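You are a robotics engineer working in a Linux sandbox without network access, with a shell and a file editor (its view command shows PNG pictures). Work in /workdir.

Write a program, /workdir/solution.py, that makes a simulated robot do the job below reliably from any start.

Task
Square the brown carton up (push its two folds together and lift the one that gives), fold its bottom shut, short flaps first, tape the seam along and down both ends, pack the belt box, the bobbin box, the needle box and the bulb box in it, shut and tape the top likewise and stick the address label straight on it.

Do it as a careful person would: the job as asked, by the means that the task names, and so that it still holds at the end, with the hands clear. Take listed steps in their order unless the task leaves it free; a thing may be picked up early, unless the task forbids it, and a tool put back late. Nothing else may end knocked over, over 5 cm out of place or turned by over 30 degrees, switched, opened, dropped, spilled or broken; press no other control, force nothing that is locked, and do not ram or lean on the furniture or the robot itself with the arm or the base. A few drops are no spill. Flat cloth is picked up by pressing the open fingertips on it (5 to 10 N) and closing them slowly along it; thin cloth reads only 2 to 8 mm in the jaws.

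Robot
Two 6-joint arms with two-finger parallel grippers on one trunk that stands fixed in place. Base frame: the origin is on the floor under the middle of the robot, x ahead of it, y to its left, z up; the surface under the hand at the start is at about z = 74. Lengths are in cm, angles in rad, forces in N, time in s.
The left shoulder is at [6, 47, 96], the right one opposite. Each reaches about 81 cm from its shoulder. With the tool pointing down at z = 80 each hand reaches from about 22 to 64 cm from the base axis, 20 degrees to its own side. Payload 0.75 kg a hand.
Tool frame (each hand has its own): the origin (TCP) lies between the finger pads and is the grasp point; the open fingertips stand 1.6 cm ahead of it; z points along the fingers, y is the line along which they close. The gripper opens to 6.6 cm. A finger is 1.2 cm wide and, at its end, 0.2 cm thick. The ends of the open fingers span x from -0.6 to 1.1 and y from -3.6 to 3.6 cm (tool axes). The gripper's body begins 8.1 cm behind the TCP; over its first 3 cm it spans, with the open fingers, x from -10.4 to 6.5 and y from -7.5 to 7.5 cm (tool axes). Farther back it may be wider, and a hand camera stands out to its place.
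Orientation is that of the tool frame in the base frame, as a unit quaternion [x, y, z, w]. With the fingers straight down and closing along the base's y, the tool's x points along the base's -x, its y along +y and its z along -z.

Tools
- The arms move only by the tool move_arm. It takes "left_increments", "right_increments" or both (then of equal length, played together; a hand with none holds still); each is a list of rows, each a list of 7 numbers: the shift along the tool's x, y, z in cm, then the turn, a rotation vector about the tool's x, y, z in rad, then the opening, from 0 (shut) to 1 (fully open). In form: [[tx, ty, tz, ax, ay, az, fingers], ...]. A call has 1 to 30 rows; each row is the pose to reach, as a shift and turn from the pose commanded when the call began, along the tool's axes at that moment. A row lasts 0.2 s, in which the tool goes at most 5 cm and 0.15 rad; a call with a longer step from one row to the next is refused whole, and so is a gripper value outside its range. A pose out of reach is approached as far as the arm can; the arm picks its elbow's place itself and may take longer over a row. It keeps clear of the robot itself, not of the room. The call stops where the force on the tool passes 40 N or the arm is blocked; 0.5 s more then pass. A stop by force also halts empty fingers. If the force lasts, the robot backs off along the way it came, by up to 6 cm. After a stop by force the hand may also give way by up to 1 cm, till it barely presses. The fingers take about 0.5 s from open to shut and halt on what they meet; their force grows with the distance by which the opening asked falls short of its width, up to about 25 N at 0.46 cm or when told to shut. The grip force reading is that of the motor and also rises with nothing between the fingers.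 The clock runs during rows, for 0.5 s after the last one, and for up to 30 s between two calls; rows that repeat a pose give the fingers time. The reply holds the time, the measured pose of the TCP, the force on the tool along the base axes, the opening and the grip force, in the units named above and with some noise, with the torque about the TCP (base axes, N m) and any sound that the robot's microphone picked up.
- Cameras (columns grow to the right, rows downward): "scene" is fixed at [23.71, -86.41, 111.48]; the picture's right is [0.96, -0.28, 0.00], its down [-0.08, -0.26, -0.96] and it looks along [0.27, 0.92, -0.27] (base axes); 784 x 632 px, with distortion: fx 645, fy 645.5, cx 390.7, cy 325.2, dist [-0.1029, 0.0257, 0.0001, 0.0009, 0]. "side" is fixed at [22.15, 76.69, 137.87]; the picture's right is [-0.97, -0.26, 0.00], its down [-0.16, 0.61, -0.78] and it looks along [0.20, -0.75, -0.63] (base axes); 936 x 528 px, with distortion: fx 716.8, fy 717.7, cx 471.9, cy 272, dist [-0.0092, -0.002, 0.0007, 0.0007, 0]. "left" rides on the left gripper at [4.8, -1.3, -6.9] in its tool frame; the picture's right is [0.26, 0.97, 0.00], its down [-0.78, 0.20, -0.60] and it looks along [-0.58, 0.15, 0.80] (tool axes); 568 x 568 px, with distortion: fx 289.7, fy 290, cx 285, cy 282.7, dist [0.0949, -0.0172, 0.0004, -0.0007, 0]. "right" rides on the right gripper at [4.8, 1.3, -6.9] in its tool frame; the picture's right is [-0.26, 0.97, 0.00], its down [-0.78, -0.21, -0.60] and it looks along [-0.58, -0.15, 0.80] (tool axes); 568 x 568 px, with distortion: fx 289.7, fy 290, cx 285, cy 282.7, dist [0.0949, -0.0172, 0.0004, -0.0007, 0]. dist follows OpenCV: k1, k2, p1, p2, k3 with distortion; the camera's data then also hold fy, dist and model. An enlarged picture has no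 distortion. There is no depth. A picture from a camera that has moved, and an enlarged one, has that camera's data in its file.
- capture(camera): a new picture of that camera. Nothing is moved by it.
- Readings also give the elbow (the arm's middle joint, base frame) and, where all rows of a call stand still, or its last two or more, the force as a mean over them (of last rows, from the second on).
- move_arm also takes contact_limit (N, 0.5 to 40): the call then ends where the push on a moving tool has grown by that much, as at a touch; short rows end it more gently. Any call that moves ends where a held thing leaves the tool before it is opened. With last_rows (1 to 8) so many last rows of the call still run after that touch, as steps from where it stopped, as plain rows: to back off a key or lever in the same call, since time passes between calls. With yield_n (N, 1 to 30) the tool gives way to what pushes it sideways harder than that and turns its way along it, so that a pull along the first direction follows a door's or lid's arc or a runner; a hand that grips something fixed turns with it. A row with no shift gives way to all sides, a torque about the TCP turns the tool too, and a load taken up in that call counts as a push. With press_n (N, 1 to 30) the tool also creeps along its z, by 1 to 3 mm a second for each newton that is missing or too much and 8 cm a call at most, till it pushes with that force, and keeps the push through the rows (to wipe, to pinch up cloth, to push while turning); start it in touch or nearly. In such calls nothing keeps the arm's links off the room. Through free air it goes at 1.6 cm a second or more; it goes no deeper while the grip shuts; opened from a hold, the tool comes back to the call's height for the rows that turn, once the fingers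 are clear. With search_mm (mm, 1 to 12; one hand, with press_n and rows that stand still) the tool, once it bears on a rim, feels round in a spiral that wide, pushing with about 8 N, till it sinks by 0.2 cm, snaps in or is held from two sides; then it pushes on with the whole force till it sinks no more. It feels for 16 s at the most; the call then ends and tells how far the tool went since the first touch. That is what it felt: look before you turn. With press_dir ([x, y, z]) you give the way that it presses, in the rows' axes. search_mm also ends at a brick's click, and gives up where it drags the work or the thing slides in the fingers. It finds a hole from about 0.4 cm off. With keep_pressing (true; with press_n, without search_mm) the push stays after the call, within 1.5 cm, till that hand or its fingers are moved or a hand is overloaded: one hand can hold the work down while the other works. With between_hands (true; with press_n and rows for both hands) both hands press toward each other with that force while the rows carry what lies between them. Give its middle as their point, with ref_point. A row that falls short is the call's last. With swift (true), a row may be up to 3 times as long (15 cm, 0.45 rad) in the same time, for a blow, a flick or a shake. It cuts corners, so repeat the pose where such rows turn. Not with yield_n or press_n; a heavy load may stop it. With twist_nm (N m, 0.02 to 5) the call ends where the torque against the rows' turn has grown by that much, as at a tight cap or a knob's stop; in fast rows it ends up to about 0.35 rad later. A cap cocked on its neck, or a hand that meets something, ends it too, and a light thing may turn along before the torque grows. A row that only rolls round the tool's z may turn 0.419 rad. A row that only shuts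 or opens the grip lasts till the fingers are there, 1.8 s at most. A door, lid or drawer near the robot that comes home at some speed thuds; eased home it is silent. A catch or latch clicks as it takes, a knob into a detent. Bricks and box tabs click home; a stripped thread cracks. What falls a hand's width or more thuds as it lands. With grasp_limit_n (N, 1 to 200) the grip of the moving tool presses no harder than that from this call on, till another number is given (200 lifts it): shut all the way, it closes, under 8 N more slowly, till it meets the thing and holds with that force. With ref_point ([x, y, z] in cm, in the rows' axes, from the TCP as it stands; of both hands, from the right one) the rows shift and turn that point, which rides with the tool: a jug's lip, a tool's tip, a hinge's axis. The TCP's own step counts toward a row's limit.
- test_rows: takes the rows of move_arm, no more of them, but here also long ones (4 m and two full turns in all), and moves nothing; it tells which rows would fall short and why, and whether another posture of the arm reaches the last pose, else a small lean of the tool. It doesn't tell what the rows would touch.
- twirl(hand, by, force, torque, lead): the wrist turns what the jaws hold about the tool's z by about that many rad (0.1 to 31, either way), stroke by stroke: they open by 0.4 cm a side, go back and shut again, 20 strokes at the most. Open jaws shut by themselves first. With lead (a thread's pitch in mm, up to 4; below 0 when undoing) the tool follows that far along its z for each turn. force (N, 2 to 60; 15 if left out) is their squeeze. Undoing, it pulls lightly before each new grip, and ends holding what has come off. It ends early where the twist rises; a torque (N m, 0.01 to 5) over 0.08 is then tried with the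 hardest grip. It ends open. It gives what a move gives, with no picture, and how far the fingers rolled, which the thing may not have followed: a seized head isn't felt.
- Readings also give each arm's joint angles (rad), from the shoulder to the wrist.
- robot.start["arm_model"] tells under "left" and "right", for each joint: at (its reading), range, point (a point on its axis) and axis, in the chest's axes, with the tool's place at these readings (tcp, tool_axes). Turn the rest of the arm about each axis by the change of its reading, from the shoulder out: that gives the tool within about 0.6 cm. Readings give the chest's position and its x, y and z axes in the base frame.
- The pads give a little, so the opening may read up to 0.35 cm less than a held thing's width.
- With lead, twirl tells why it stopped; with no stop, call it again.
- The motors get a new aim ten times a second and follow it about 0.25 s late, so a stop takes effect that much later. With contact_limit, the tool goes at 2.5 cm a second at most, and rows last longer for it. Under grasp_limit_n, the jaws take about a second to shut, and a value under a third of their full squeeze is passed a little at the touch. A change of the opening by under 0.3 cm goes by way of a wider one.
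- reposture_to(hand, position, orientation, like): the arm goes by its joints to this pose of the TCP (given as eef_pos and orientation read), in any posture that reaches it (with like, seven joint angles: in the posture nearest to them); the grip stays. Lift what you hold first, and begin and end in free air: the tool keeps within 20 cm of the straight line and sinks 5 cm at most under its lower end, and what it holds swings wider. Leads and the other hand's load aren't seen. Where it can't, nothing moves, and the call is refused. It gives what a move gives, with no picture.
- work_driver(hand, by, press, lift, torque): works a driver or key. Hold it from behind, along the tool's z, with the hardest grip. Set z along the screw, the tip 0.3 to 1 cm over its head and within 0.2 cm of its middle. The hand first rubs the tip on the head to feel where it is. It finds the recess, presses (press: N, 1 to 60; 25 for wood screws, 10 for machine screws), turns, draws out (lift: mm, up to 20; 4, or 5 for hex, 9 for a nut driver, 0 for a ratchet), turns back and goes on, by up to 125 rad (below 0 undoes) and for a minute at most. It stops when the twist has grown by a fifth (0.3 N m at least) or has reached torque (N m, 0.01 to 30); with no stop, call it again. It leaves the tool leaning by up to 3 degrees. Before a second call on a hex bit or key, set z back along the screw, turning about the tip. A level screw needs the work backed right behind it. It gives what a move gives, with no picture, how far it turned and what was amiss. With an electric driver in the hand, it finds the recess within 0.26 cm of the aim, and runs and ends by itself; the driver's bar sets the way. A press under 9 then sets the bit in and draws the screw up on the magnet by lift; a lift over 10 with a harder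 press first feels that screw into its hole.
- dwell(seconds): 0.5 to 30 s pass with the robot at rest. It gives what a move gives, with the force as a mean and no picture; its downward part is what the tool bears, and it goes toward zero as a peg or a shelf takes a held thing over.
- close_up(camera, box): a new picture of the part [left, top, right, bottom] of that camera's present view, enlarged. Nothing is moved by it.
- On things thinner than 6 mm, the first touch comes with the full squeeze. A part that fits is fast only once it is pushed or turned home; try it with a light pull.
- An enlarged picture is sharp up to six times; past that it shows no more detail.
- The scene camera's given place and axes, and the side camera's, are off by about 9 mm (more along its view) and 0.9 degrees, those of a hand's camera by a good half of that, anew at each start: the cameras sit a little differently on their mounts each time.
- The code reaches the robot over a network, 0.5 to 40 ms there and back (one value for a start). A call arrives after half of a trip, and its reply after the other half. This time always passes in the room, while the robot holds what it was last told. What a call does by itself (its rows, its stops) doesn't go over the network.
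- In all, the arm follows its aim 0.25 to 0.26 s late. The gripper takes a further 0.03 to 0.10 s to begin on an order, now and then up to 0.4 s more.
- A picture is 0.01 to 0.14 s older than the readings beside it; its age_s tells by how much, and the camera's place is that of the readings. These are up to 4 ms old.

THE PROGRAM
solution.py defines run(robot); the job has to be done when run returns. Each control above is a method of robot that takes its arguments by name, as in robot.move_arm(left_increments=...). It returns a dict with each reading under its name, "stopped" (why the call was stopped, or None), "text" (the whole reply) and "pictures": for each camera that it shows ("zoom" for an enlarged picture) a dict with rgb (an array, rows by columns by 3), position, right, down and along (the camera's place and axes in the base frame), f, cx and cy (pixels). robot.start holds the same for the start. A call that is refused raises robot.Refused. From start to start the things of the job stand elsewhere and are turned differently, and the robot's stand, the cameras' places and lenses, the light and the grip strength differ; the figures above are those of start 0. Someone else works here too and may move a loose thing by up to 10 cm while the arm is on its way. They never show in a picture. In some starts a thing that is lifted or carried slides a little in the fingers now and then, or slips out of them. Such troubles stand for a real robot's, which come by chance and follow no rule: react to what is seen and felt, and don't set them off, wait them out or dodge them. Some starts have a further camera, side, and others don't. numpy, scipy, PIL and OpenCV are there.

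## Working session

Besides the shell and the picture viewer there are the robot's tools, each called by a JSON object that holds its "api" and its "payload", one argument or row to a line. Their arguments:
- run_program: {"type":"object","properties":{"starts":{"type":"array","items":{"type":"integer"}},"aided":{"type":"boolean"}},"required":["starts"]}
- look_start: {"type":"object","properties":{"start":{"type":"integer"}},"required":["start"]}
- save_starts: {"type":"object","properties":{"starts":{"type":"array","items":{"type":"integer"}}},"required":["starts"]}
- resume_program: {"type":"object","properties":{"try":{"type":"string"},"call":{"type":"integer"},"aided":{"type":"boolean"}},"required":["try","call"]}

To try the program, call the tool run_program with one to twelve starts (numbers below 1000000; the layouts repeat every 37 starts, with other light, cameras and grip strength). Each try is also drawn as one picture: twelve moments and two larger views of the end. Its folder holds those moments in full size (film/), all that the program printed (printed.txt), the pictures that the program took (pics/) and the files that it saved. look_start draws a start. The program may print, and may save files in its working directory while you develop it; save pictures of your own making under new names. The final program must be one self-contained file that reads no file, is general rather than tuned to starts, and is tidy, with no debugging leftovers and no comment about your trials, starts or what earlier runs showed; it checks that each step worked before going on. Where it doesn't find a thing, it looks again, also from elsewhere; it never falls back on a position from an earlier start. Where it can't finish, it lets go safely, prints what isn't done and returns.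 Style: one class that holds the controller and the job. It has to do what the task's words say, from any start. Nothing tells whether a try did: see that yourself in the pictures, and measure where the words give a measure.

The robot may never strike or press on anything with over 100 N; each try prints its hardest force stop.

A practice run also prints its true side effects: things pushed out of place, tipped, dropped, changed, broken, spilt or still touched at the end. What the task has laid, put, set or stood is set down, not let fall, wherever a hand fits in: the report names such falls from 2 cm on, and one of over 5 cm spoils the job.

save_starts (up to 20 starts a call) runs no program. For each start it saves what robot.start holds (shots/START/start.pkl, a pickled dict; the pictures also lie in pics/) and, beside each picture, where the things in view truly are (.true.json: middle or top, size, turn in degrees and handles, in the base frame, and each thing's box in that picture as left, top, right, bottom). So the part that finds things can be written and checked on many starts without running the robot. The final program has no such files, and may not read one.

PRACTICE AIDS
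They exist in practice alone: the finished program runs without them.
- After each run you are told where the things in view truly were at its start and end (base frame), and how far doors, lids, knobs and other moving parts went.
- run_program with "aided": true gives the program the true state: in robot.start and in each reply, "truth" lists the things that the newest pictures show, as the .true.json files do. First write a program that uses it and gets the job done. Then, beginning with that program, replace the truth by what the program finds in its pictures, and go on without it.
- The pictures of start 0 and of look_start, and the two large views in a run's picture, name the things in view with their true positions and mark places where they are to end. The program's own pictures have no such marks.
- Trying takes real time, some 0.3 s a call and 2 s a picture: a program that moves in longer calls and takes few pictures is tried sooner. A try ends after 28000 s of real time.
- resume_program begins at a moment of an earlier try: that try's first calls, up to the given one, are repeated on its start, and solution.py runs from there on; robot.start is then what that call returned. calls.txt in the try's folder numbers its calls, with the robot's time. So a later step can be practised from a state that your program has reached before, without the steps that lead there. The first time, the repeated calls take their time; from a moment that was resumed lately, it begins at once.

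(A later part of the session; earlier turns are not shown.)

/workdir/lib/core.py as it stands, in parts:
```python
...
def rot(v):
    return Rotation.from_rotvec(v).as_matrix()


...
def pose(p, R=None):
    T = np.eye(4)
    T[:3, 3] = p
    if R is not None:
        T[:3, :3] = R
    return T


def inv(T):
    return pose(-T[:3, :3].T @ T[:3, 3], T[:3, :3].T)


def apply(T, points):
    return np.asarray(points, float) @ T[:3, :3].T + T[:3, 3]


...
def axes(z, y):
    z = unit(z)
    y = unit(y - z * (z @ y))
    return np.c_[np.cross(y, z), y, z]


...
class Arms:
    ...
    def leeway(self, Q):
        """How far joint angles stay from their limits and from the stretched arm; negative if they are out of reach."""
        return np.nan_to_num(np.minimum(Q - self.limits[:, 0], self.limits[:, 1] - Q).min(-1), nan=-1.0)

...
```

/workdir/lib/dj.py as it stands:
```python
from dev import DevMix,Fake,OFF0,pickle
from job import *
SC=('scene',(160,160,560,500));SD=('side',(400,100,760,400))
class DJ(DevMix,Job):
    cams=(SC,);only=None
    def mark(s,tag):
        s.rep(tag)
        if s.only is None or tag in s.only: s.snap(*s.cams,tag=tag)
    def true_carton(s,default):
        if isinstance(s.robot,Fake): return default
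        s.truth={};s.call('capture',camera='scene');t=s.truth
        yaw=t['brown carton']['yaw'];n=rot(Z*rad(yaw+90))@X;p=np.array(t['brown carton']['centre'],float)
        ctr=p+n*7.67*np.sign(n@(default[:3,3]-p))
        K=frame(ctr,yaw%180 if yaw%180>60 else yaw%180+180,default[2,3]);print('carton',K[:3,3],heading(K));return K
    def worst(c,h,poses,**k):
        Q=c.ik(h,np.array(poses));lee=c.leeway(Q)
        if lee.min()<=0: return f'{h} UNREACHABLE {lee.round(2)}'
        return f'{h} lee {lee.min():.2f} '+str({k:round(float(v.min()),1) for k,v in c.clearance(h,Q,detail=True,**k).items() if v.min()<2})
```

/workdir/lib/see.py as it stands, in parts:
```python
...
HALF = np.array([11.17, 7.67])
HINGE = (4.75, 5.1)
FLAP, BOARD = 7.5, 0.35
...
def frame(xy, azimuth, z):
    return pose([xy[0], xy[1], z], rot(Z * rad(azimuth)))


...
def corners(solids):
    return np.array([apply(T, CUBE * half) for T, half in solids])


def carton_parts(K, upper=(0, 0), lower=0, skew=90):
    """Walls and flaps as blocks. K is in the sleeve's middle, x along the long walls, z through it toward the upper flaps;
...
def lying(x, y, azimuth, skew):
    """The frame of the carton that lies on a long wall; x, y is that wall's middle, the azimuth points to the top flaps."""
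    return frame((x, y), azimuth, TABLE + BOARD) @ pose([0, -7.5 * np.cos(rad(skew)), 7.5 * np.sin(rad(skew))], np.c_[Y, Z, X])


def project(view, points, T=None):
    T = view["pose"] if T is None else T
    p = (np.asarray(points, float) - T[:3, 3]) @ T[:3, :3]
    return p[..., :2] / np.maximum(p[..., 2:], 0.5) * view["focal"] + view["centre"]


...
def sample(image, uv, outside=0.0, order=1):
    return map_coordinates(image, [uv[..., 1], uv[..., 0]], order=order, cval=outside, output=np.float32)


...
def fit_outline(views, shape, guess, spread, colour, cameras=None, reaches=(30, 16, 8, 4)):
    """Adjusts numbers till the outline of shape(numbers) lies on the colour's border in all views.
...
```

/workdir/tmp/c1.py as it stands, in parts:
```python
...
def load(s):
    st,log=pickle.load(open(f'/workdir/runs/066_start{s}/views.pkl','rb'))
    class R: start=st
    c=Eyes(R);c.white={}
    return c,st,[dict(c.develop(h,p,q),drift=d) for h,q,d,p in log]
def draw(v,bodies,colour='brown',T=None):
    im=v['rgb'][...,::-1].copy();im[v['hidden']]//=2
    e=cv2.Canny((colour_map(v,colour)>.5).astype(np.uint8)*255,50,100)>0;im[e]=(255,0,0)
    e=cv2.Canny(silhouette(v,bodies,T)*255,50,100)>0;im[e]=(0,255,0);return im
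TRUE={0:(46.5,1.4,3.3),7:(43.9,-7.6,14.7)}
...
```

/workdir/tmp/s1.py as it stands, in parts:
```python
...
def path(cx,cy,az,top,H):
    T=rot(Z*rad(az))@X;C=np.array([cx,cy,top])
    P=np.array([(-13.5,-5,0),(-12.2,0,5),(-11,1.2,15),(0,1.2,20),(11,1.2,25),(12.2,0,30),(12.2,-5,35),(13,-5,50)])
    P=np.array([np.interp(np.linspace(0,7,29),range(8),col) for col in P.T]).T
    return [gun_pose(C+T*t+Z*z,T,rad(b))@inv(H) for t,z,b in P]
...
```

View /workdir/tmp/m.png

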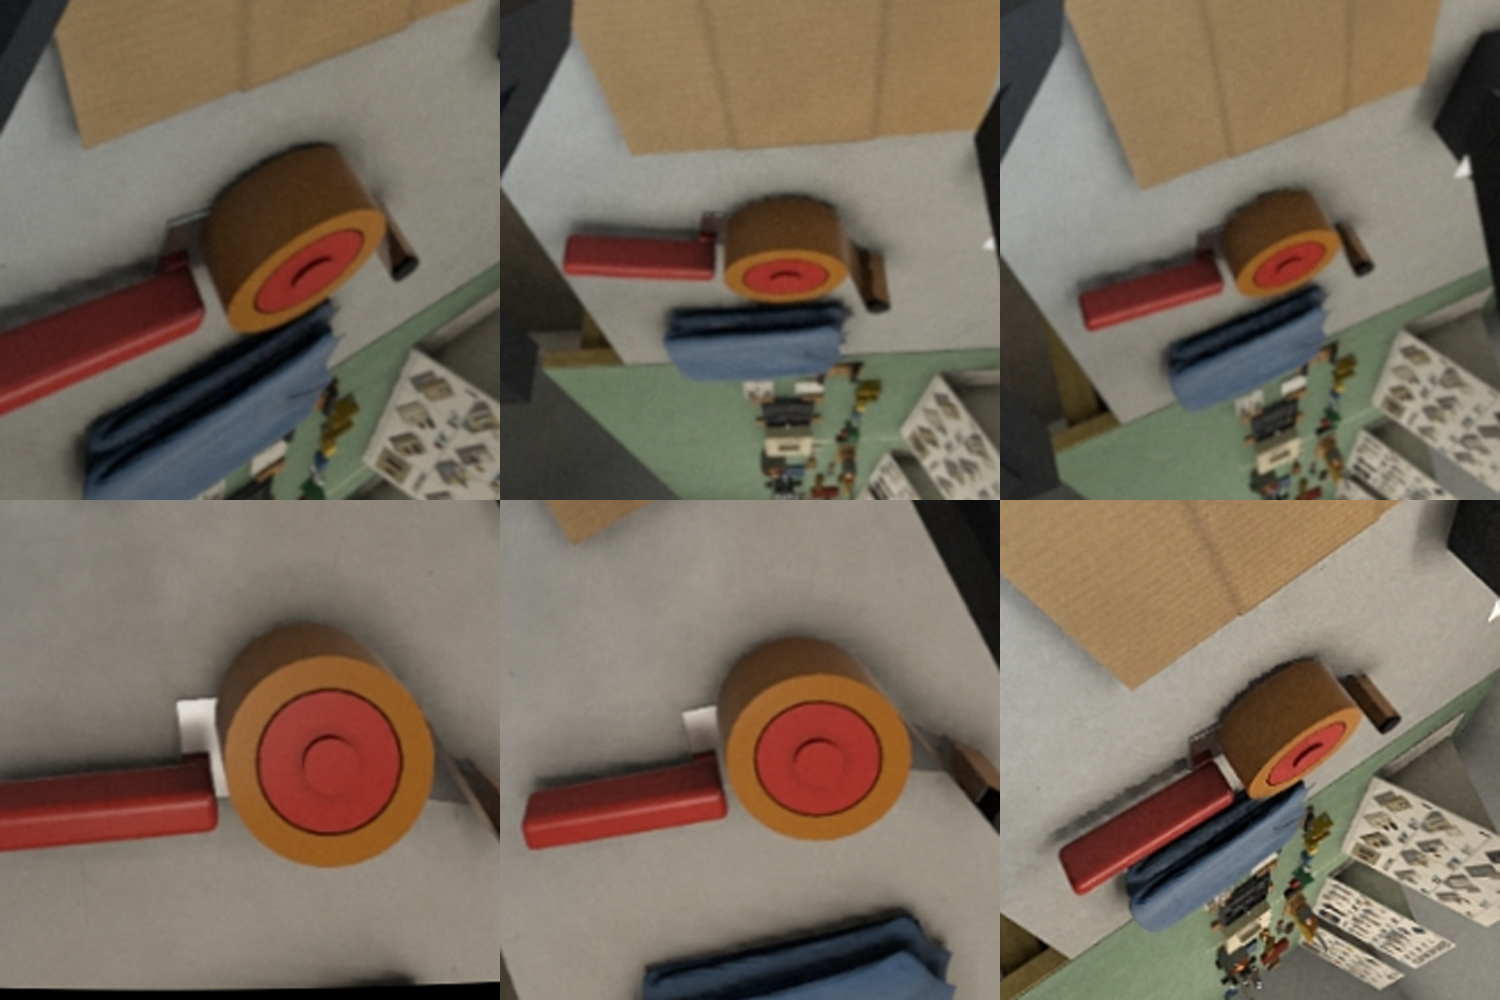

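```bash
cd /workdir; sed -i 's/^FLAP_INSET = .*/FLAP_INSET = [0.75, 0.75]/; s/^HINGE = (4.75, 5.1)/HINGE = (4.7, 5.1)/' lib/see.py; cat > tmp/g2.py <<'E'
import sys; sys.path.insert(0,'/workdir/tmp')
from c1 import *
def disc(T,r,h,n=8): return [(T@pose([0,0,0],rot(Z*np.pi*k/n)),np.array([r*np.cos(np.pi/2/n),r*np.sin(np.pi/2/n),h/2])) for k in range(n)]
out=[]
for s,G in((0,(42.5,-39,-13)),(7,(45.2,-51.6,-4))):
    c,st,V=load(s);x,T=pickle.load(open(f'/workdir/tmp/c1_{s}.pkl','rb'))
    for v,t in zip(V,T): v['pose']=t
    V=[v for v in V if (apply(inv(v['pose']),[*G[:2],77])[2]>10) and sample(v['hidden'],project(v,[[*G[:2],77]]),1,0)[0]==0];print(len(V))
    def shape(x):
        F=frame(x[:2],x[2],76.9);return [(F@pose(x[3:6]),x[6:9]/2)]+disc(F@pose([3.4,.2,x[9]]),x[10],.1)
    x,q=fit_outline(V,shape,[*G,-8.7,-1.9,0,12.5,2.2,3.4,2.6,3.7],[2,2,5,1,1,1,1,1,1,1,1],'red',None,(12,8,4,4));print(x,q.sum(0))
    F=frame(x[:2],x[2],76.9)
    roll=lambda y:disc(F@pose([3.4,.2,y[0]]),y[1],y[2])
    y,q=fit_outline(V,roll,[0,5.4,4.8],[1,1,1],'brown',None,(8,4,4));print(y,q.sum(0))
    rl=lambda y:disc(F@pose(y[:3]),y[3],y[4],3)
    z,q=fit_outline(V,rl,[13.9,-5.3,0,1.2,4.8],[1,1,.3,.1,.3],'brown',None,(8,4,4));print(z,q.sum(0))
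    for v in sorted(V,key=lambda v:np.linalg.norm(v['pose'][:3,3]-[*G[:2],77]))[:3]:
        u=project(v,[*G[:2],77]).astype(int);im=draw(v,corners(shape(x)+rl(z)),'red');im=np.pad(im,((130,130),(130,130),(0,0)))[u[1]:u[1]+260,u[0]:u[0]+260];out.append(cv2.resize(im,(520,520),interpolation=cv2.INTER_NEAREST))
cv2.imwrite('/workdir/tmp/m.png',np.vstack([np.hstack(out[:3]),np.hstack(out[3:])]))
E
python tmp/g2.py
```

```text
28
[ 41.73 -38.4  -12.89  -8.96  -2.53   0.15  12.73   1.85   2.86   2.65   3.72] [873 952]
[0.27 5.37 5.17] [843 998]
[13.57 -5.39 -0.09  1.2   4.84] [131 228]
30
[ 45.21 -50.64  -3.79  -9.05  -2.37   0.18  12.76   1.74   3.01   2.6    3.71] [948 995]
[0.18 5.42 5.15] [ 887 1025]
[13.59 -5.5  -0.16  1.14  4.83] [225 360]
```

View /workdir/tmp/m.png

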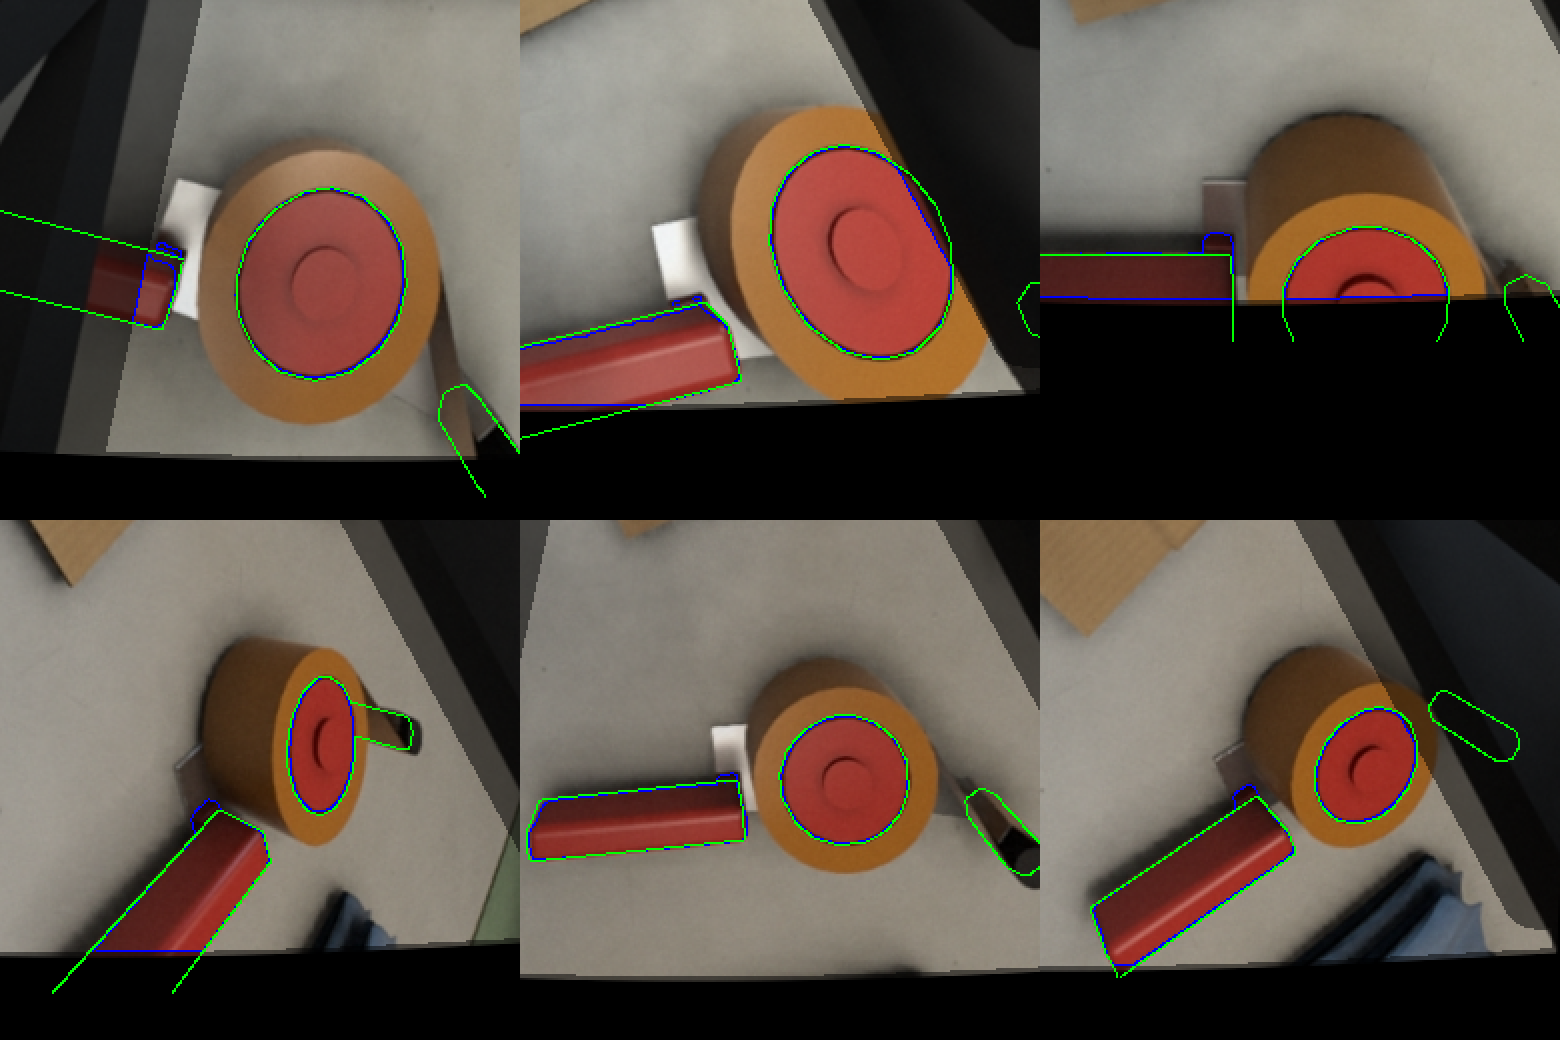

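```bash
cd /workdir
cat > tmp/g3.py <<'E'
import sys; sys.path.insert(0,'/workdir/tmp')
from c1 import *
out=[]
for s,G in((0,(66.5,-27.2,80)),(7,(67,-35.8,80))):
    c,st,V=load(s);x,T=pickle.load(open(f'/workdir/tmp/c1_{s}.pkl','rb'))
    sc=[]
    for v,t in zip(V,T):
        v['pose']=t;uv=project(v,np.array(G)+np.array([[-8,0,0],[0,0,0],[8,0,0],[0,6,0],[0,-6,0]]))
        sc.append((sample(v['hidden'],uv,1,0)==0).sum()-np.linalg.norm(t[:3,3]-G)/100)
    for i in np.argsort(sc)[::-1][[0,1,3]]:
        v=V[i];u=project(v,G).astype(int);im=np.pad(v['rgb'][...,::-1],((110,110),(110,110),(0,0)))[u[1]:u[1]+220,u[0]:u[0]+220];out.append(cv2.resize(im,(400,400),interpolation=cv2.INTER_CUBIC));print(sc[i],v['pose'][:3,3])
sc=[cv2.resize(cv2.imread(f'shots/{s}/pics/000_scene.png'),(600,484)) for s in(27,18)]
cv2.imwrite('/workdir/tmp/m.png',np.vstack([np.hstack(out[:3]),np.hstack(out[3:]),np.hstack(sc)]))
E
python tmp/g3.py
```

```text
4.579665878853123 [ 33.32 -10.85  99.97]
4.551912865551524 [ 34.85 -26.58 111.71]
4.502922297610323 [ 32.27   0.02 103.63]
4.623262670843241 [ 46.77 -27.82 110.76]
4.551354984284132 [ 36.1  -25.08 110.71]
4.483256982763286 [ 35.76  -4.03 106.18]
```

View /workdir/tmp/m.png

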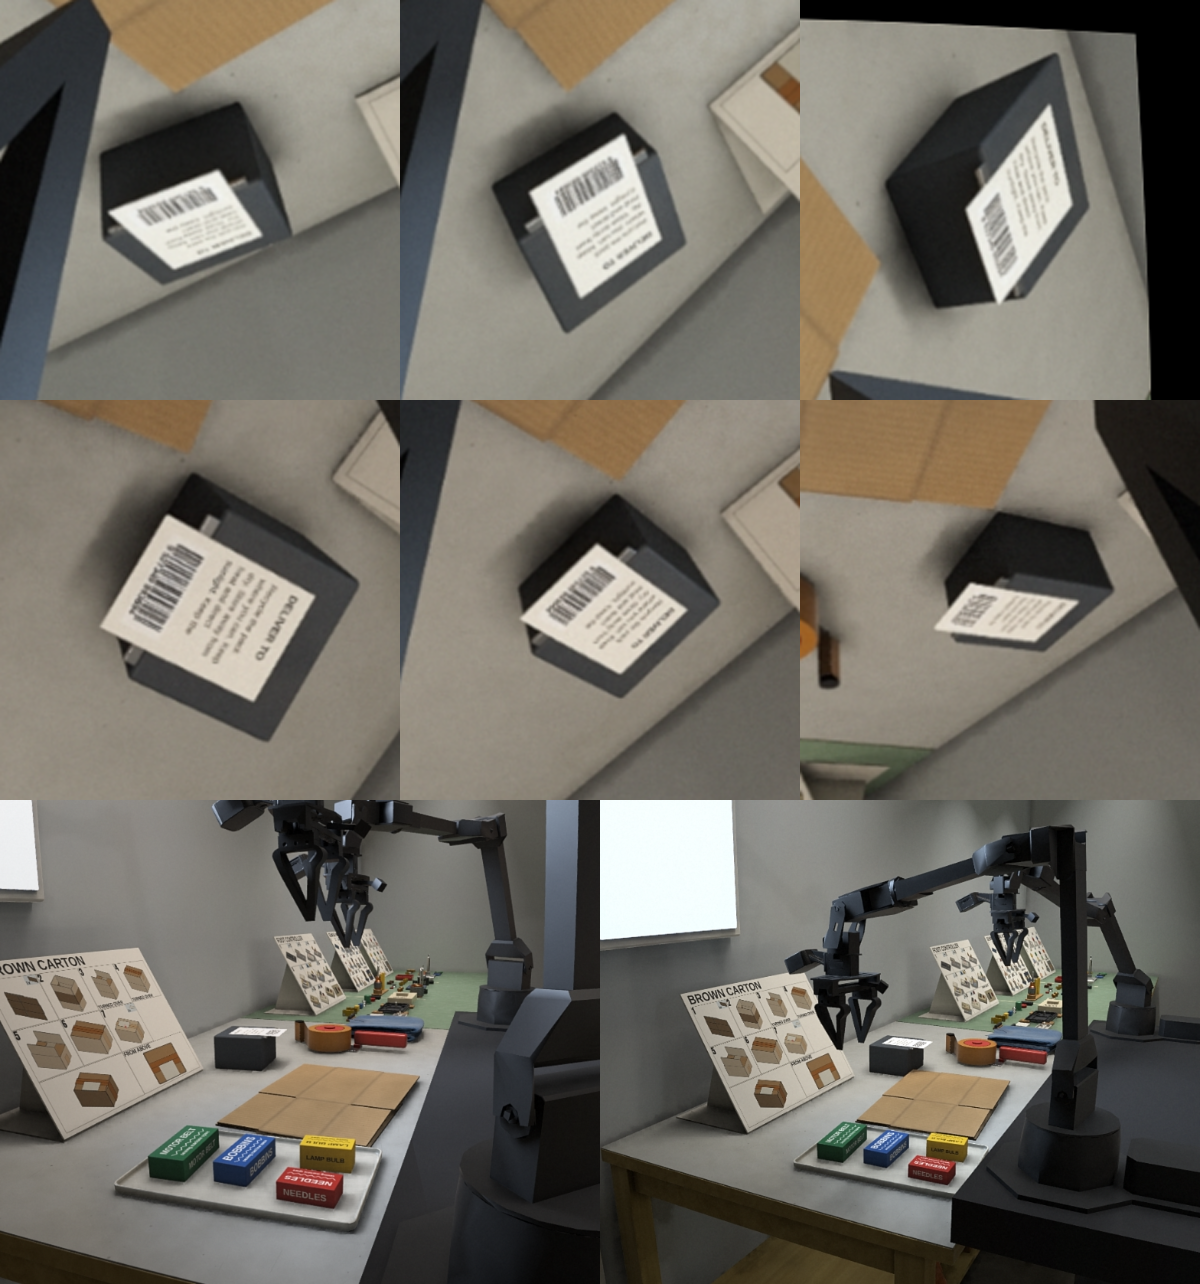

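```bash
cd /workdir; cat > tmp/c3.py <<'E'
import sys; sys.path.insert(0,'/workdir/tmp')
from c1 import *
rng=np.random.default_rng(0)
for s in(0,7):
    c,st,ALL=load(s)
    shape=lambda x:carton_parts(lying(*x[:3],2),skew=2).values()
    arm=np.r_[rad([1.2,1,1,2,3,3]),[.35,.35,.6],rad([.5]*3)]
    def cal(V,d):
        def cams(x):
            m={h:c.mount[h]@pose(x[9+12*i:12+12*i],rot(x[12+12*i:15+12*i])) for i,h in enumerate(HANDS)};o={h:x[3+12*i:9+12*i] for i,h in enumerate(HANDS)}
            return [c.fk(v['camera'],v['joints']+o[v['camera']])@m[v['camera']] for v in V]
        return fit_outline(V,shape,np.r_[np.array(TRUE[s])+d,np.zeros(24)],np.r_[3,3,5,arm,arm],'brown',cams,(45,30,16,8,4,4))
    ref,_=cal(ALL,0)
    def errs(x):
        o=[];D=frame(ref[:2],ref[2],0)@inv(frame(x[:2],x[2],0))
        for i,h in enumerate(HANDS):
            s_=1-2*i;P=[tip(p,R) for p in([40,10*s_,76],[45,-5*s_,92],[45,30*s_,78]) for R in(axes(-Z,Y),axes(-Z-Y*s_,X),axes(-Z+X,Y))]
            Q=c.ik(h,np.array(P));Q=Q[c.leeway(Q)>0]
            o.append(np.array([np.abs(apply(D@c.fk(h,q+x[3+12*i:9+12*i]),[0,0,TIP])-apply(c.fk(h,q+ref[3+12*i:9+12*i]),[0,0,TIP])) for q in Q]).max(0))
        return np.max(o,0)
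    for n in(6,9,12):
        E=[]
        for trial in range(5):
            V=[]
            for h in HANDS:
                W=[v for v in ALL if v['camera']==h];W=[W[i] for i in rng.permutation(42)[:30]];S=[W[0]]
                while len(S)<n:S.append(max(W,key=lambda v:min(np.linalg.norm((v['joints']-u['joints'])*[2,2,2,1,1,.6]) for u in S)))
                V+=S
            x,q=cal(V,rng.normal(size=3)*[2,2,3]);E.append(np.r_[errs(x),q.sum(0)[0]/q.sum(0)[1]])
        print(s,n,*np.array(E))
E
python tmp/c3.py
```

```text
0 6 [0.07 0.17 0.22 0.92] [0.17 0.09 0.14 0.96] [0.17 0.13 0.21 0.92] [0.11 0.08 0.22 0.9 ] [0.29 0.08 0.05 0.92]
0 9 [0.26 0.14 0.17 0.93] [0.21 0.15 0.14 0.92] [0.12 0.09 0.13 0.93] [0.04 0.04 0.12 0.91] [0.2  0.09 0.06 0.88]
0 12 [0.19 0.07 0.07 0.89] [0.14 0.11 0.09 0.92] [0.19 0.04 0.08 0.93] [0.14 0.11 0.11 0.91] [0.08 0.05 0.11 0.92]
7 6 [0.09 0.11 0.11 0.98] [0.07 0.06 0.06 0.98] [0.12 0.06 0.11 0.98] [0.18 0.08 0.04 0.98] [0.04 0.06 0.1  0.98]
7 9 [0.1  0.06 0.1  0.98] [0.18 0.04 0.04 0.98] [0.19 0.1  0.11 0.99] [0.04 0.05 0.09 0.98] [0.08 0.05 0.02 0.98]
7 12 [0.07 0.05 0.11 0.98] [0.09 0.06 0.05 0.98] [0.07 0.02 0.11 0.99] [0.05 0.03 0.1  0.98] [0.04 0.04 0.08 0.98]
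```

```bash
cd /workdir; python - <<'E'
import pickle
L=pickle.load(open('tmp/layouts.pkl','rb'));print({tuple(t['brown carton']['foot_top_z']) for t in L.values()},{t['address label']['centre'][2] for t in L.values()})
E
for r in 023 024 039 044; do echo == $r; cut -c1-230 runs/${r}_start0/printed.txt | grep -v '^saved' | head -32; done; sed -n 8,30p runs/024_start0/solution.py; sed -n 1,45p lib/ctl.py
```

```text
{(74.0, 74.3)} {81.5}
== 023
down #2 l: tip [34.8 -0.5 78. ] err [0.3 0.3 0.1] F [-3. 11.  5.] g 6.61 r: tip [ 48.  -25.9  74.7] err [-0.   0.6  0.6] F [1. 1. 5.] g 4.6
[34.84 -0.72 75.1 ]
[35.2  -1.18 74.69]
push #5 l: tip [37.4 -1.  77.4] err [ 0.3 -0.3  1.3] F [-4. 12. 13.] g 6.46 r: tip [ 48.8 -25.2  74.8] err [ 0.7 -1.8  0.4] F [ -8. -11.   7.] g 4.6
lift #6 l: tip [37.7 -0.8 77.4] err [ 0.7 -0.1  1.2] F [-4. 10. 13.] g 6.46 r: tip [ 47.9 -23.8  79.7] err [ 0.  -1.3 -1.2] F [ 4. -4. -7.] g 4.6
   T  carton[47.4, 2.2, 74.2]y-84.0t0 bbf:0 bw:160 fbf:-0.1 lbf:0.2 lw:20 rbf:-0 rtf:-0 rw:20 pe gun[42.5, -38.8, 76.9]y-12.0t0
lower #8 l: tip [37.8 -0.8 77.4] err [ 0.7 -0.1  1.3] F [-4. 10. 12.] g 6.46 r: tip [ 48.2 -24.5  74.7] err [0.  1.3 0.5] F [4. 3. 2.] g 4.64
   T  carton[47.4, 2.5, 74.2]y-83.0t0 bbf:0 bw:178 fbf:-0.1 lbf:0.1 lw:2 rbf:-0 rtf:-0 rw:2 pe gun[42.5, -38.8, 76.9]y-12.0t0
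   T unpin carton[47.3, 2.6, 74.2]y-83.0t0 bbf:0 bw:177.7 fbf:-0 lbf:0.1 lw:2.3 rbf:-0 rtf:-0 rw:2.3 pe gun[42.5, -38.8, 76.9]y-12.0t0
squeeze #14 l: tip [46.3 14.1 74.7] err [0.8 1.6 0.2] F [-14.  16.   8.] g 4.56 r: tip [ 50.7 -23.7  74.7] err [ 0.9 -2.2  0.3] F [-11. -15.  11.] g 4.48
   T  carton[47.4, 2.9, 74.2]y-83.0t0 btf:0 bw:177.1 lbf:0.1 ltf:0 lw:2.9 rbf:-0 rtf:-0 rw:2.9
12 #16 l: tip [46.4 14.1 74.6] err [0.8 1.6 0.1] F [-10.  14.   7.] g 4.6 r: tip [ 50.6 -23.7  76.4] err [ 1.  -2.7 -1.1] F [11. -6. -6.] g 4.6
   T  carton[47.4, 2.8, 74.2]y-84.0t0 btf:0 bw:171 lbf:0.1 ltf:0 lw:9 rbf:-0 rtf:-0 rw:9
20 #18 l: tip [46.4 14.1 74.6] err [0.8 1.6 0.1] F [-9. 14.  7.] g 4.56 r: tip [ 50.6 -23.3  78.3] err [ 1.2 -3.4 -1.2] F [  6. -10.  -4.] g 4.6
   T  carton[47.4, 2.8, 74.2]y-84.0t0 btf:0 bw:163.6 lbf:0.1 ltf:0 lw:16.4 rbf:-0 rtf:-0 rw:16.4
30 #20 l: tip [46.4 14.1 74.6] err [0.8 1.6 0.1] F [-9. 15.  8.] g 4.56 r: tip [ 50.6 -22.5  80.7] err [ 1.4 -3.6 -1.2] F [  2. -11.  -3.] g 4.6
   T  carton[47.5, 2.8, 74.2]y-83.0t0 btf:0 bw:153.8 lbf:0.1 ltf:0 lw:26.2 rbf:-0 rtf:-0 rw:26.2
45 #22 l: tip [46.4 14.1 74.6] err [0.8 1.6 0.1] F [-8. 14.  7.] g 4.56 r: tip [ 50.6 -19.8  84.7] err [ 1.7 -3.3 -0.3] F [ -0. -12.   3.] g 4.64
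   T  carton[47.6, 2.7, 74.2]y-83.0t0 bw:134.6 ftf:0.1 lbf:0.1 ltf:0 lw:45.4 rbf:-0 rtf:-0 rw:45.4
60 #24 l: tip [46.4 14.  74.6] err [0.8 1.6 0.1] F [-8. 13.  7.] g 4.56 r: tip [ 49.8 -16.1  87.2] err [ 1.1 -2.3 -0.2] F [-10. -14.   0.] g 4.6
   T  carton[47.5, 2.5, 74.3]y-84.0t1 btf:0 bw:116.8 lbf:0.1 ltf:0 lw:63.2 rbf:-0 rtf:-0 rw:63.2
== 024
 #26 l: tip [46.8 13.7 75. ] err [0.9 0.6 0.4] F [-1.  3.  4.] g 4.6 r: tip [ 49.8 -15.6  87.3] err [ 0.4 -0.7  0.8] F [-10.  -8.   6.] g 4.6
   T  carton[47.7, 2.3, 74.4]y-84.0t1 btf:0 bw:112.6 lbf:0.1 ltf:0 lw:67.4 rbf:-0 rtf:-0 rw:67.4
 #28 l: tip [46.8 13.6 75. ] err [0.8 0.5 0.4] F [-2.  4.  5.] g 4.6 r: tip [ 49.3 -11.3  88. ] err [ 0.5 -0.8  0.3] F [-1. -3.  2.] g 4.6
   T  carton[47.7, 2.2, 74.5]y-84.0t1 btf:0 bw:95 lbf:0.1 ltf:0 lw:85 rbf:-0 rtf:-0 rw:85
 #30 l: tip [46.6 13.3 75. ] err [0.7 0.3 0.4] F [-1.  2.  3.] g 4.6 r: tip [ 49.6 -19.8  82.3] err [-0.3  0.2 -0.5] F [ 8.  4. -2.] g 4.6
   T  carton[47.5, 2.0, 74.2]y-83.0t0 bbf:0 bw:132.1 lbf:0.1 ltf:0 lw:47.9 rbf:-0 rtf:-0 rw:47.9
== 039
   ! 40 ["left hand out of reach, approached as far as the arm can: row 1 (row 1: the arm would meet the robot's body; short by 0.7 cm and 0.017 rad)"]
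   ! 41 ["left hand out of reach, approached as far as the arm can: row 1 (row 1: the arm would meet the robot's body; short by 0.4 cm and 0.017 rad)"]
   ! 42 ["left hand out of reach, approached as far as the arm can: row 1 (row 1: the arm would meet the robot's body; short by 0.3 cm and 0.017 rad)"]
pin #43 l: tip [ 36.5 -10.2  75.3] err [ 0.8 -0.6  1.7] F [-2.  8. 14.] g 0.0
   T in carton[46.6, -8.2, 74.2]y-83.0t0 lw:35.8 rw:35.8 pe gun[42.5, -39.0, 76.9]y-13.0t0
90 #47 l: tip [ 36.5 -10.2  75.3] err [ 0.8 -0.7  1.7] F [-2.  5. 12.] g 0.0 r: tip [ 45.3 -19.7  87.5] err [ 0.3 -0.2  0.3] F [-2. -4.  3.] g 4.6
   T 90 carton[46.9, -7.7, 74.2]y-81.0t0 ftf:1.3 lbf:6.6 lw:92.2 rw:92.2
(105, 120) #49 r: tip [ 44.6 -13.5  85.2] err [ 0.5 -0.5  0.3] F [-8. -8.  2.] g 4.6
   T (105, 120) carton[46.9, -7.7, 74.2]y-81.0t0 bbf:-1.7 ftf:1.3 lbf:6.6 lw:122.8 rw:122.8
(135, 150) #51 r: tip [45.9 -9.2 83.6] err [ 2.2 -0.7  3.4] F [-11. -18.  28.] g 4.71
   T (135, 150) carton[47.9, -5.3, 74.2]y-77.0t0 bbf:-3.2 ftf:1.3 lbf:6.6 rbf:2.4 rw:135
   ! 53 ['stopped in row 3 (right hand): the force on the tool passed its limit at 40 N (the readings are from after the stop); the commanded pose is now the measured one']
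(165,) #53 r: tip [45.9 -8.9 82.5] err [0. 0. 0.] F [ 1. -1. -5.] g 4.6
   T (165,) carton[47.8, 1.2, 74.2]y-79.0t0 bbf:-1.3 ftf:1 lbf:6.2 lw:108.8 rbf:1.6 rw:108.8
   T released carton[47.2, 3.0, 74.2]y-83.0t0 bbf:-1.2 lbf:6.2 rbf:1.4 rw:79.6 pe gun[42.5, -39.0, 76.9]y-13.0t0
   T  carton[47.2, 3.0, 74.2]y-83.0t0 bbf:-1.2 lbf:6.2 rbf:1.4 rw:79.6 pe gun[42.5, -39.0, 76.9]y-13.0t0
== 044
   T  carton[32.7, -4.2, 86.6]y-94.0t90 lbf:6.5 lw:87.8 rw:87.8
     {'centre': [32.7, -4.2, 86.6], 'yaw': -94.0, 'tilt': 90}
    left bottom flap {'centre': [41.1, 5.8, 95.1], 'axis': [0.99, -0.1, 0.0], 'pivot': [41.1, 6.2, 91.3], 'now': 6.5}
    right bottom flap {'centre': [39.6, -16.1, 95.1], 'axis': [-0.99, 0.1, 0.0], 'pivot': [39.6, -16.1, 91.3], 'now': 0.1}
in #67 l: tip [41.7  8.2 97.6] err [ 0. -0. -0.] F [-9.  6. -0.] g 0.0 r: tip [ 39.9 -17.8  97.7] err [ 0.  -0.1  0. ] F [-8. -3.  0.] g 0.0
(10,) #68 l: tip [41.8  5.8 97.3] err [ 0.3  0.3 -0.1] F [-9. 10. -1.] g 0.0 r: tip [ 40.3 -15.4  97.5] err [ 0.2 -0.4  0.1] F [-7. -8.  1.] g 0.0
   T 10 carton[32.9, -3.4, 86.7]y-94.0t90 lbf:15 lw:87.8 rbf:7.9 rw:87.8
(20,) #70 l: tip [42.  5. 97.] err [ 0.5  0.5 -0. ] F [-8. 11.  2.] g 0.0 r: tip [ 40.6 -14.5  97.3] err [ 0.4 -0.6  0.3] F [-6. -9.  1.] g 0.0
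   T 20 carton[33.2, -3.3, 86.6]y-94.0t90 lbf:23.6 lw:87.8 rbf:16.6 rw:87.8
(30, 45) #72 l: tip [41.9  2.9 95.5] err [0.6 0.4 0. ] F [-9. 12.  2.] g 0.0 r: tip [ 40.9 -12.3  96.1] err [ 0.6 -0.4  0.6] F [-4. -8.  2.] g 0.0
   T 45 carton[33.2, -3.3, 86.6]y-94.0t90 lbf:49.4 lw:87.9 rbf:42.5 rw:87.9
(60, 75, 90) #74 l: tip [41.5  1.4 91.6] err [ 0.3  0.2 -0. ] F [-6.  9.  3.] g 0.0 r: tip [ 40.8 -10.5  92.4] err [0.4 0.2 0.7] F [-3. -4.  3.] g 0.0
   T 90 carton[32.9, -3.3, 86.6]y-94.0t90 bbf:-0.7 lbf:94.2 lw:87.9 rbf:88.5 rw:87.9
   T  carton[32.9, -3.3, 86.6]y-94.0t90 bbf:-0.7 lbf:94.2 lw:87.9 rbf:88.5 rw:87.9
def job(c):
    yaw=rad(6);u=rot([0,0,yaw])@Y;v=rot([0,0,yaw])@X
    M=np.array([47.5,2.5,74.2]);A=M+11*u;B=M-11*u
    RRf=lambda a:axes(-Z*np.cos(a)+u*np.sin(a),-v);RLf=lambda a:axes(-Z*np.cos(a)-u*np.sin(a),v)
    RR=RRf(.45)
    arc=lambda th,d,h=.2:tip(B-u*15*np.cos(rad(th))+Z*(15*np.sin(rad(th))+h)+u*d,RR)
    c.move(left=tip(A-u*.3+Z*.4-v*.5,RLf(.7)),right=arc(62,.5,-1),speed=4,hold=1);c.rep();c.snap(SC)
    c.move(right=arc(80,.5,-1.3),speed=4,hold=1);c.rep();c.snap(SC);c.save('u80')
    c.move(right=[arc(60,0,-1.5),arc(45,-1,-2)],speed=4,hold=1);c.rep();c.snap(SC)
from base import *
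from vis import *
import cv2
np.set_printoptions(precision=2,suppress=True,linewidth=200)
X,Y,Z=np.eye(3)
rad=np.radians
def tip(p,R): return pose(np.asarray(p,float)-1.6*R[:,2],R)
def shift(T,d): return pose(T[:3,3]+d,T[:3,:3])
class Ctl:
    def __init__(s,robot,state=None):
        s.robot=robot;s.last=robot.start;s.n=0;s.shots=[];s.truth={}
        if state:
            s.__dict__.update(pickle.load(open(state,'rb')));return
        st=robot.start
        s.K={h:Kin(st['arm_model'][h],np.array(st['chest position'])) for h in HANDS}
        s.dq={'left':rad([-0.84,-0.66,0.18,1.59,0.91,-0.5]),'right':rad([-1.4,-0.12,-0.42,0.7,3.84,-3.76])}
        s.cmd={h:read_pose(st,h) for h in HANDS}
        s.q={h:s.joints(h) for h in HANDS}
        s.goal={h:s.at(h) for h in HANDS};s.open={h:1.0 for h in HANDS};s.mem={}
    def save(s,name):
        pickle.dump({k:getattr(s,k) for k in('K','dq','cmd','q','goal','open','n','last','mem')},open(name+'.pkl','wb'));print('saved',name,'at call',s.n)
    def call(s,name,**kw):
        s.n+=1;r=getattr(s.robot,name)(**kw)
        if 'left_eef_pos' in r:s.last={k:v for k,v in r.items() if k!='pictures'}
        for t in r.get('truth',[]):s.truth[t['name']]=t
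        return r
    def joints(s,h): return np.array(s.last[h+'_joint angles'])[J6]+s.dq[h]
    def at(s,h): return s.K[h].fk(s.joints(h))
    def tip_at(s,h):
        T=s.at(h);return T[:3,3]+1.6*T[:3,2]
    def force(s,h): return np.array(s.last.get(h+'_mean force',s.last[h+'_contact_force']))
    def move(s,speed=15,turn=0.6,hold=0,lg=None,rg=None,left=None,right=None,**opt):
        paths={h:(list(p) if isinstance(p,list) else [p]) for h,p in(('left',left),('right',right)) if p is not None}
        grips={'left':lg,'right':rg}
        for h in HANDS:
            if grips[h] is not None:
                s.open[h]=grips[h]
        n=max([len(p) for p in paths.values()]+[1])
        for h in HANDS:
            if grips[h] is not None and h not in paths: paths[h]=[s.goal[h]]
        for h in paths: paths[h]=[s.goal[h]]+paths[h]+[paths[h][-1]]*(n-len(paths[h]))
        cost=[max(max(np.linalg.norm(p[i+1][:3,3]-p[i][:3,3])/(speed*.2),np.linalg.norm(rotvec(p[i][:3,:3].T@p[i+1][:3,:3]))/(turn*.2)) for p in paths.values())+1e-6 for i in range(n)]
        cum=np.r_[0,np.cumsum(cost)];m=int(np.ceil(cum[-1]))
        ts=np.interp(np.arange(1,m+1)/m*cum[-1],cum,np.arange(n+1)).tolist()+[n]*hold
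        steps=[]
```

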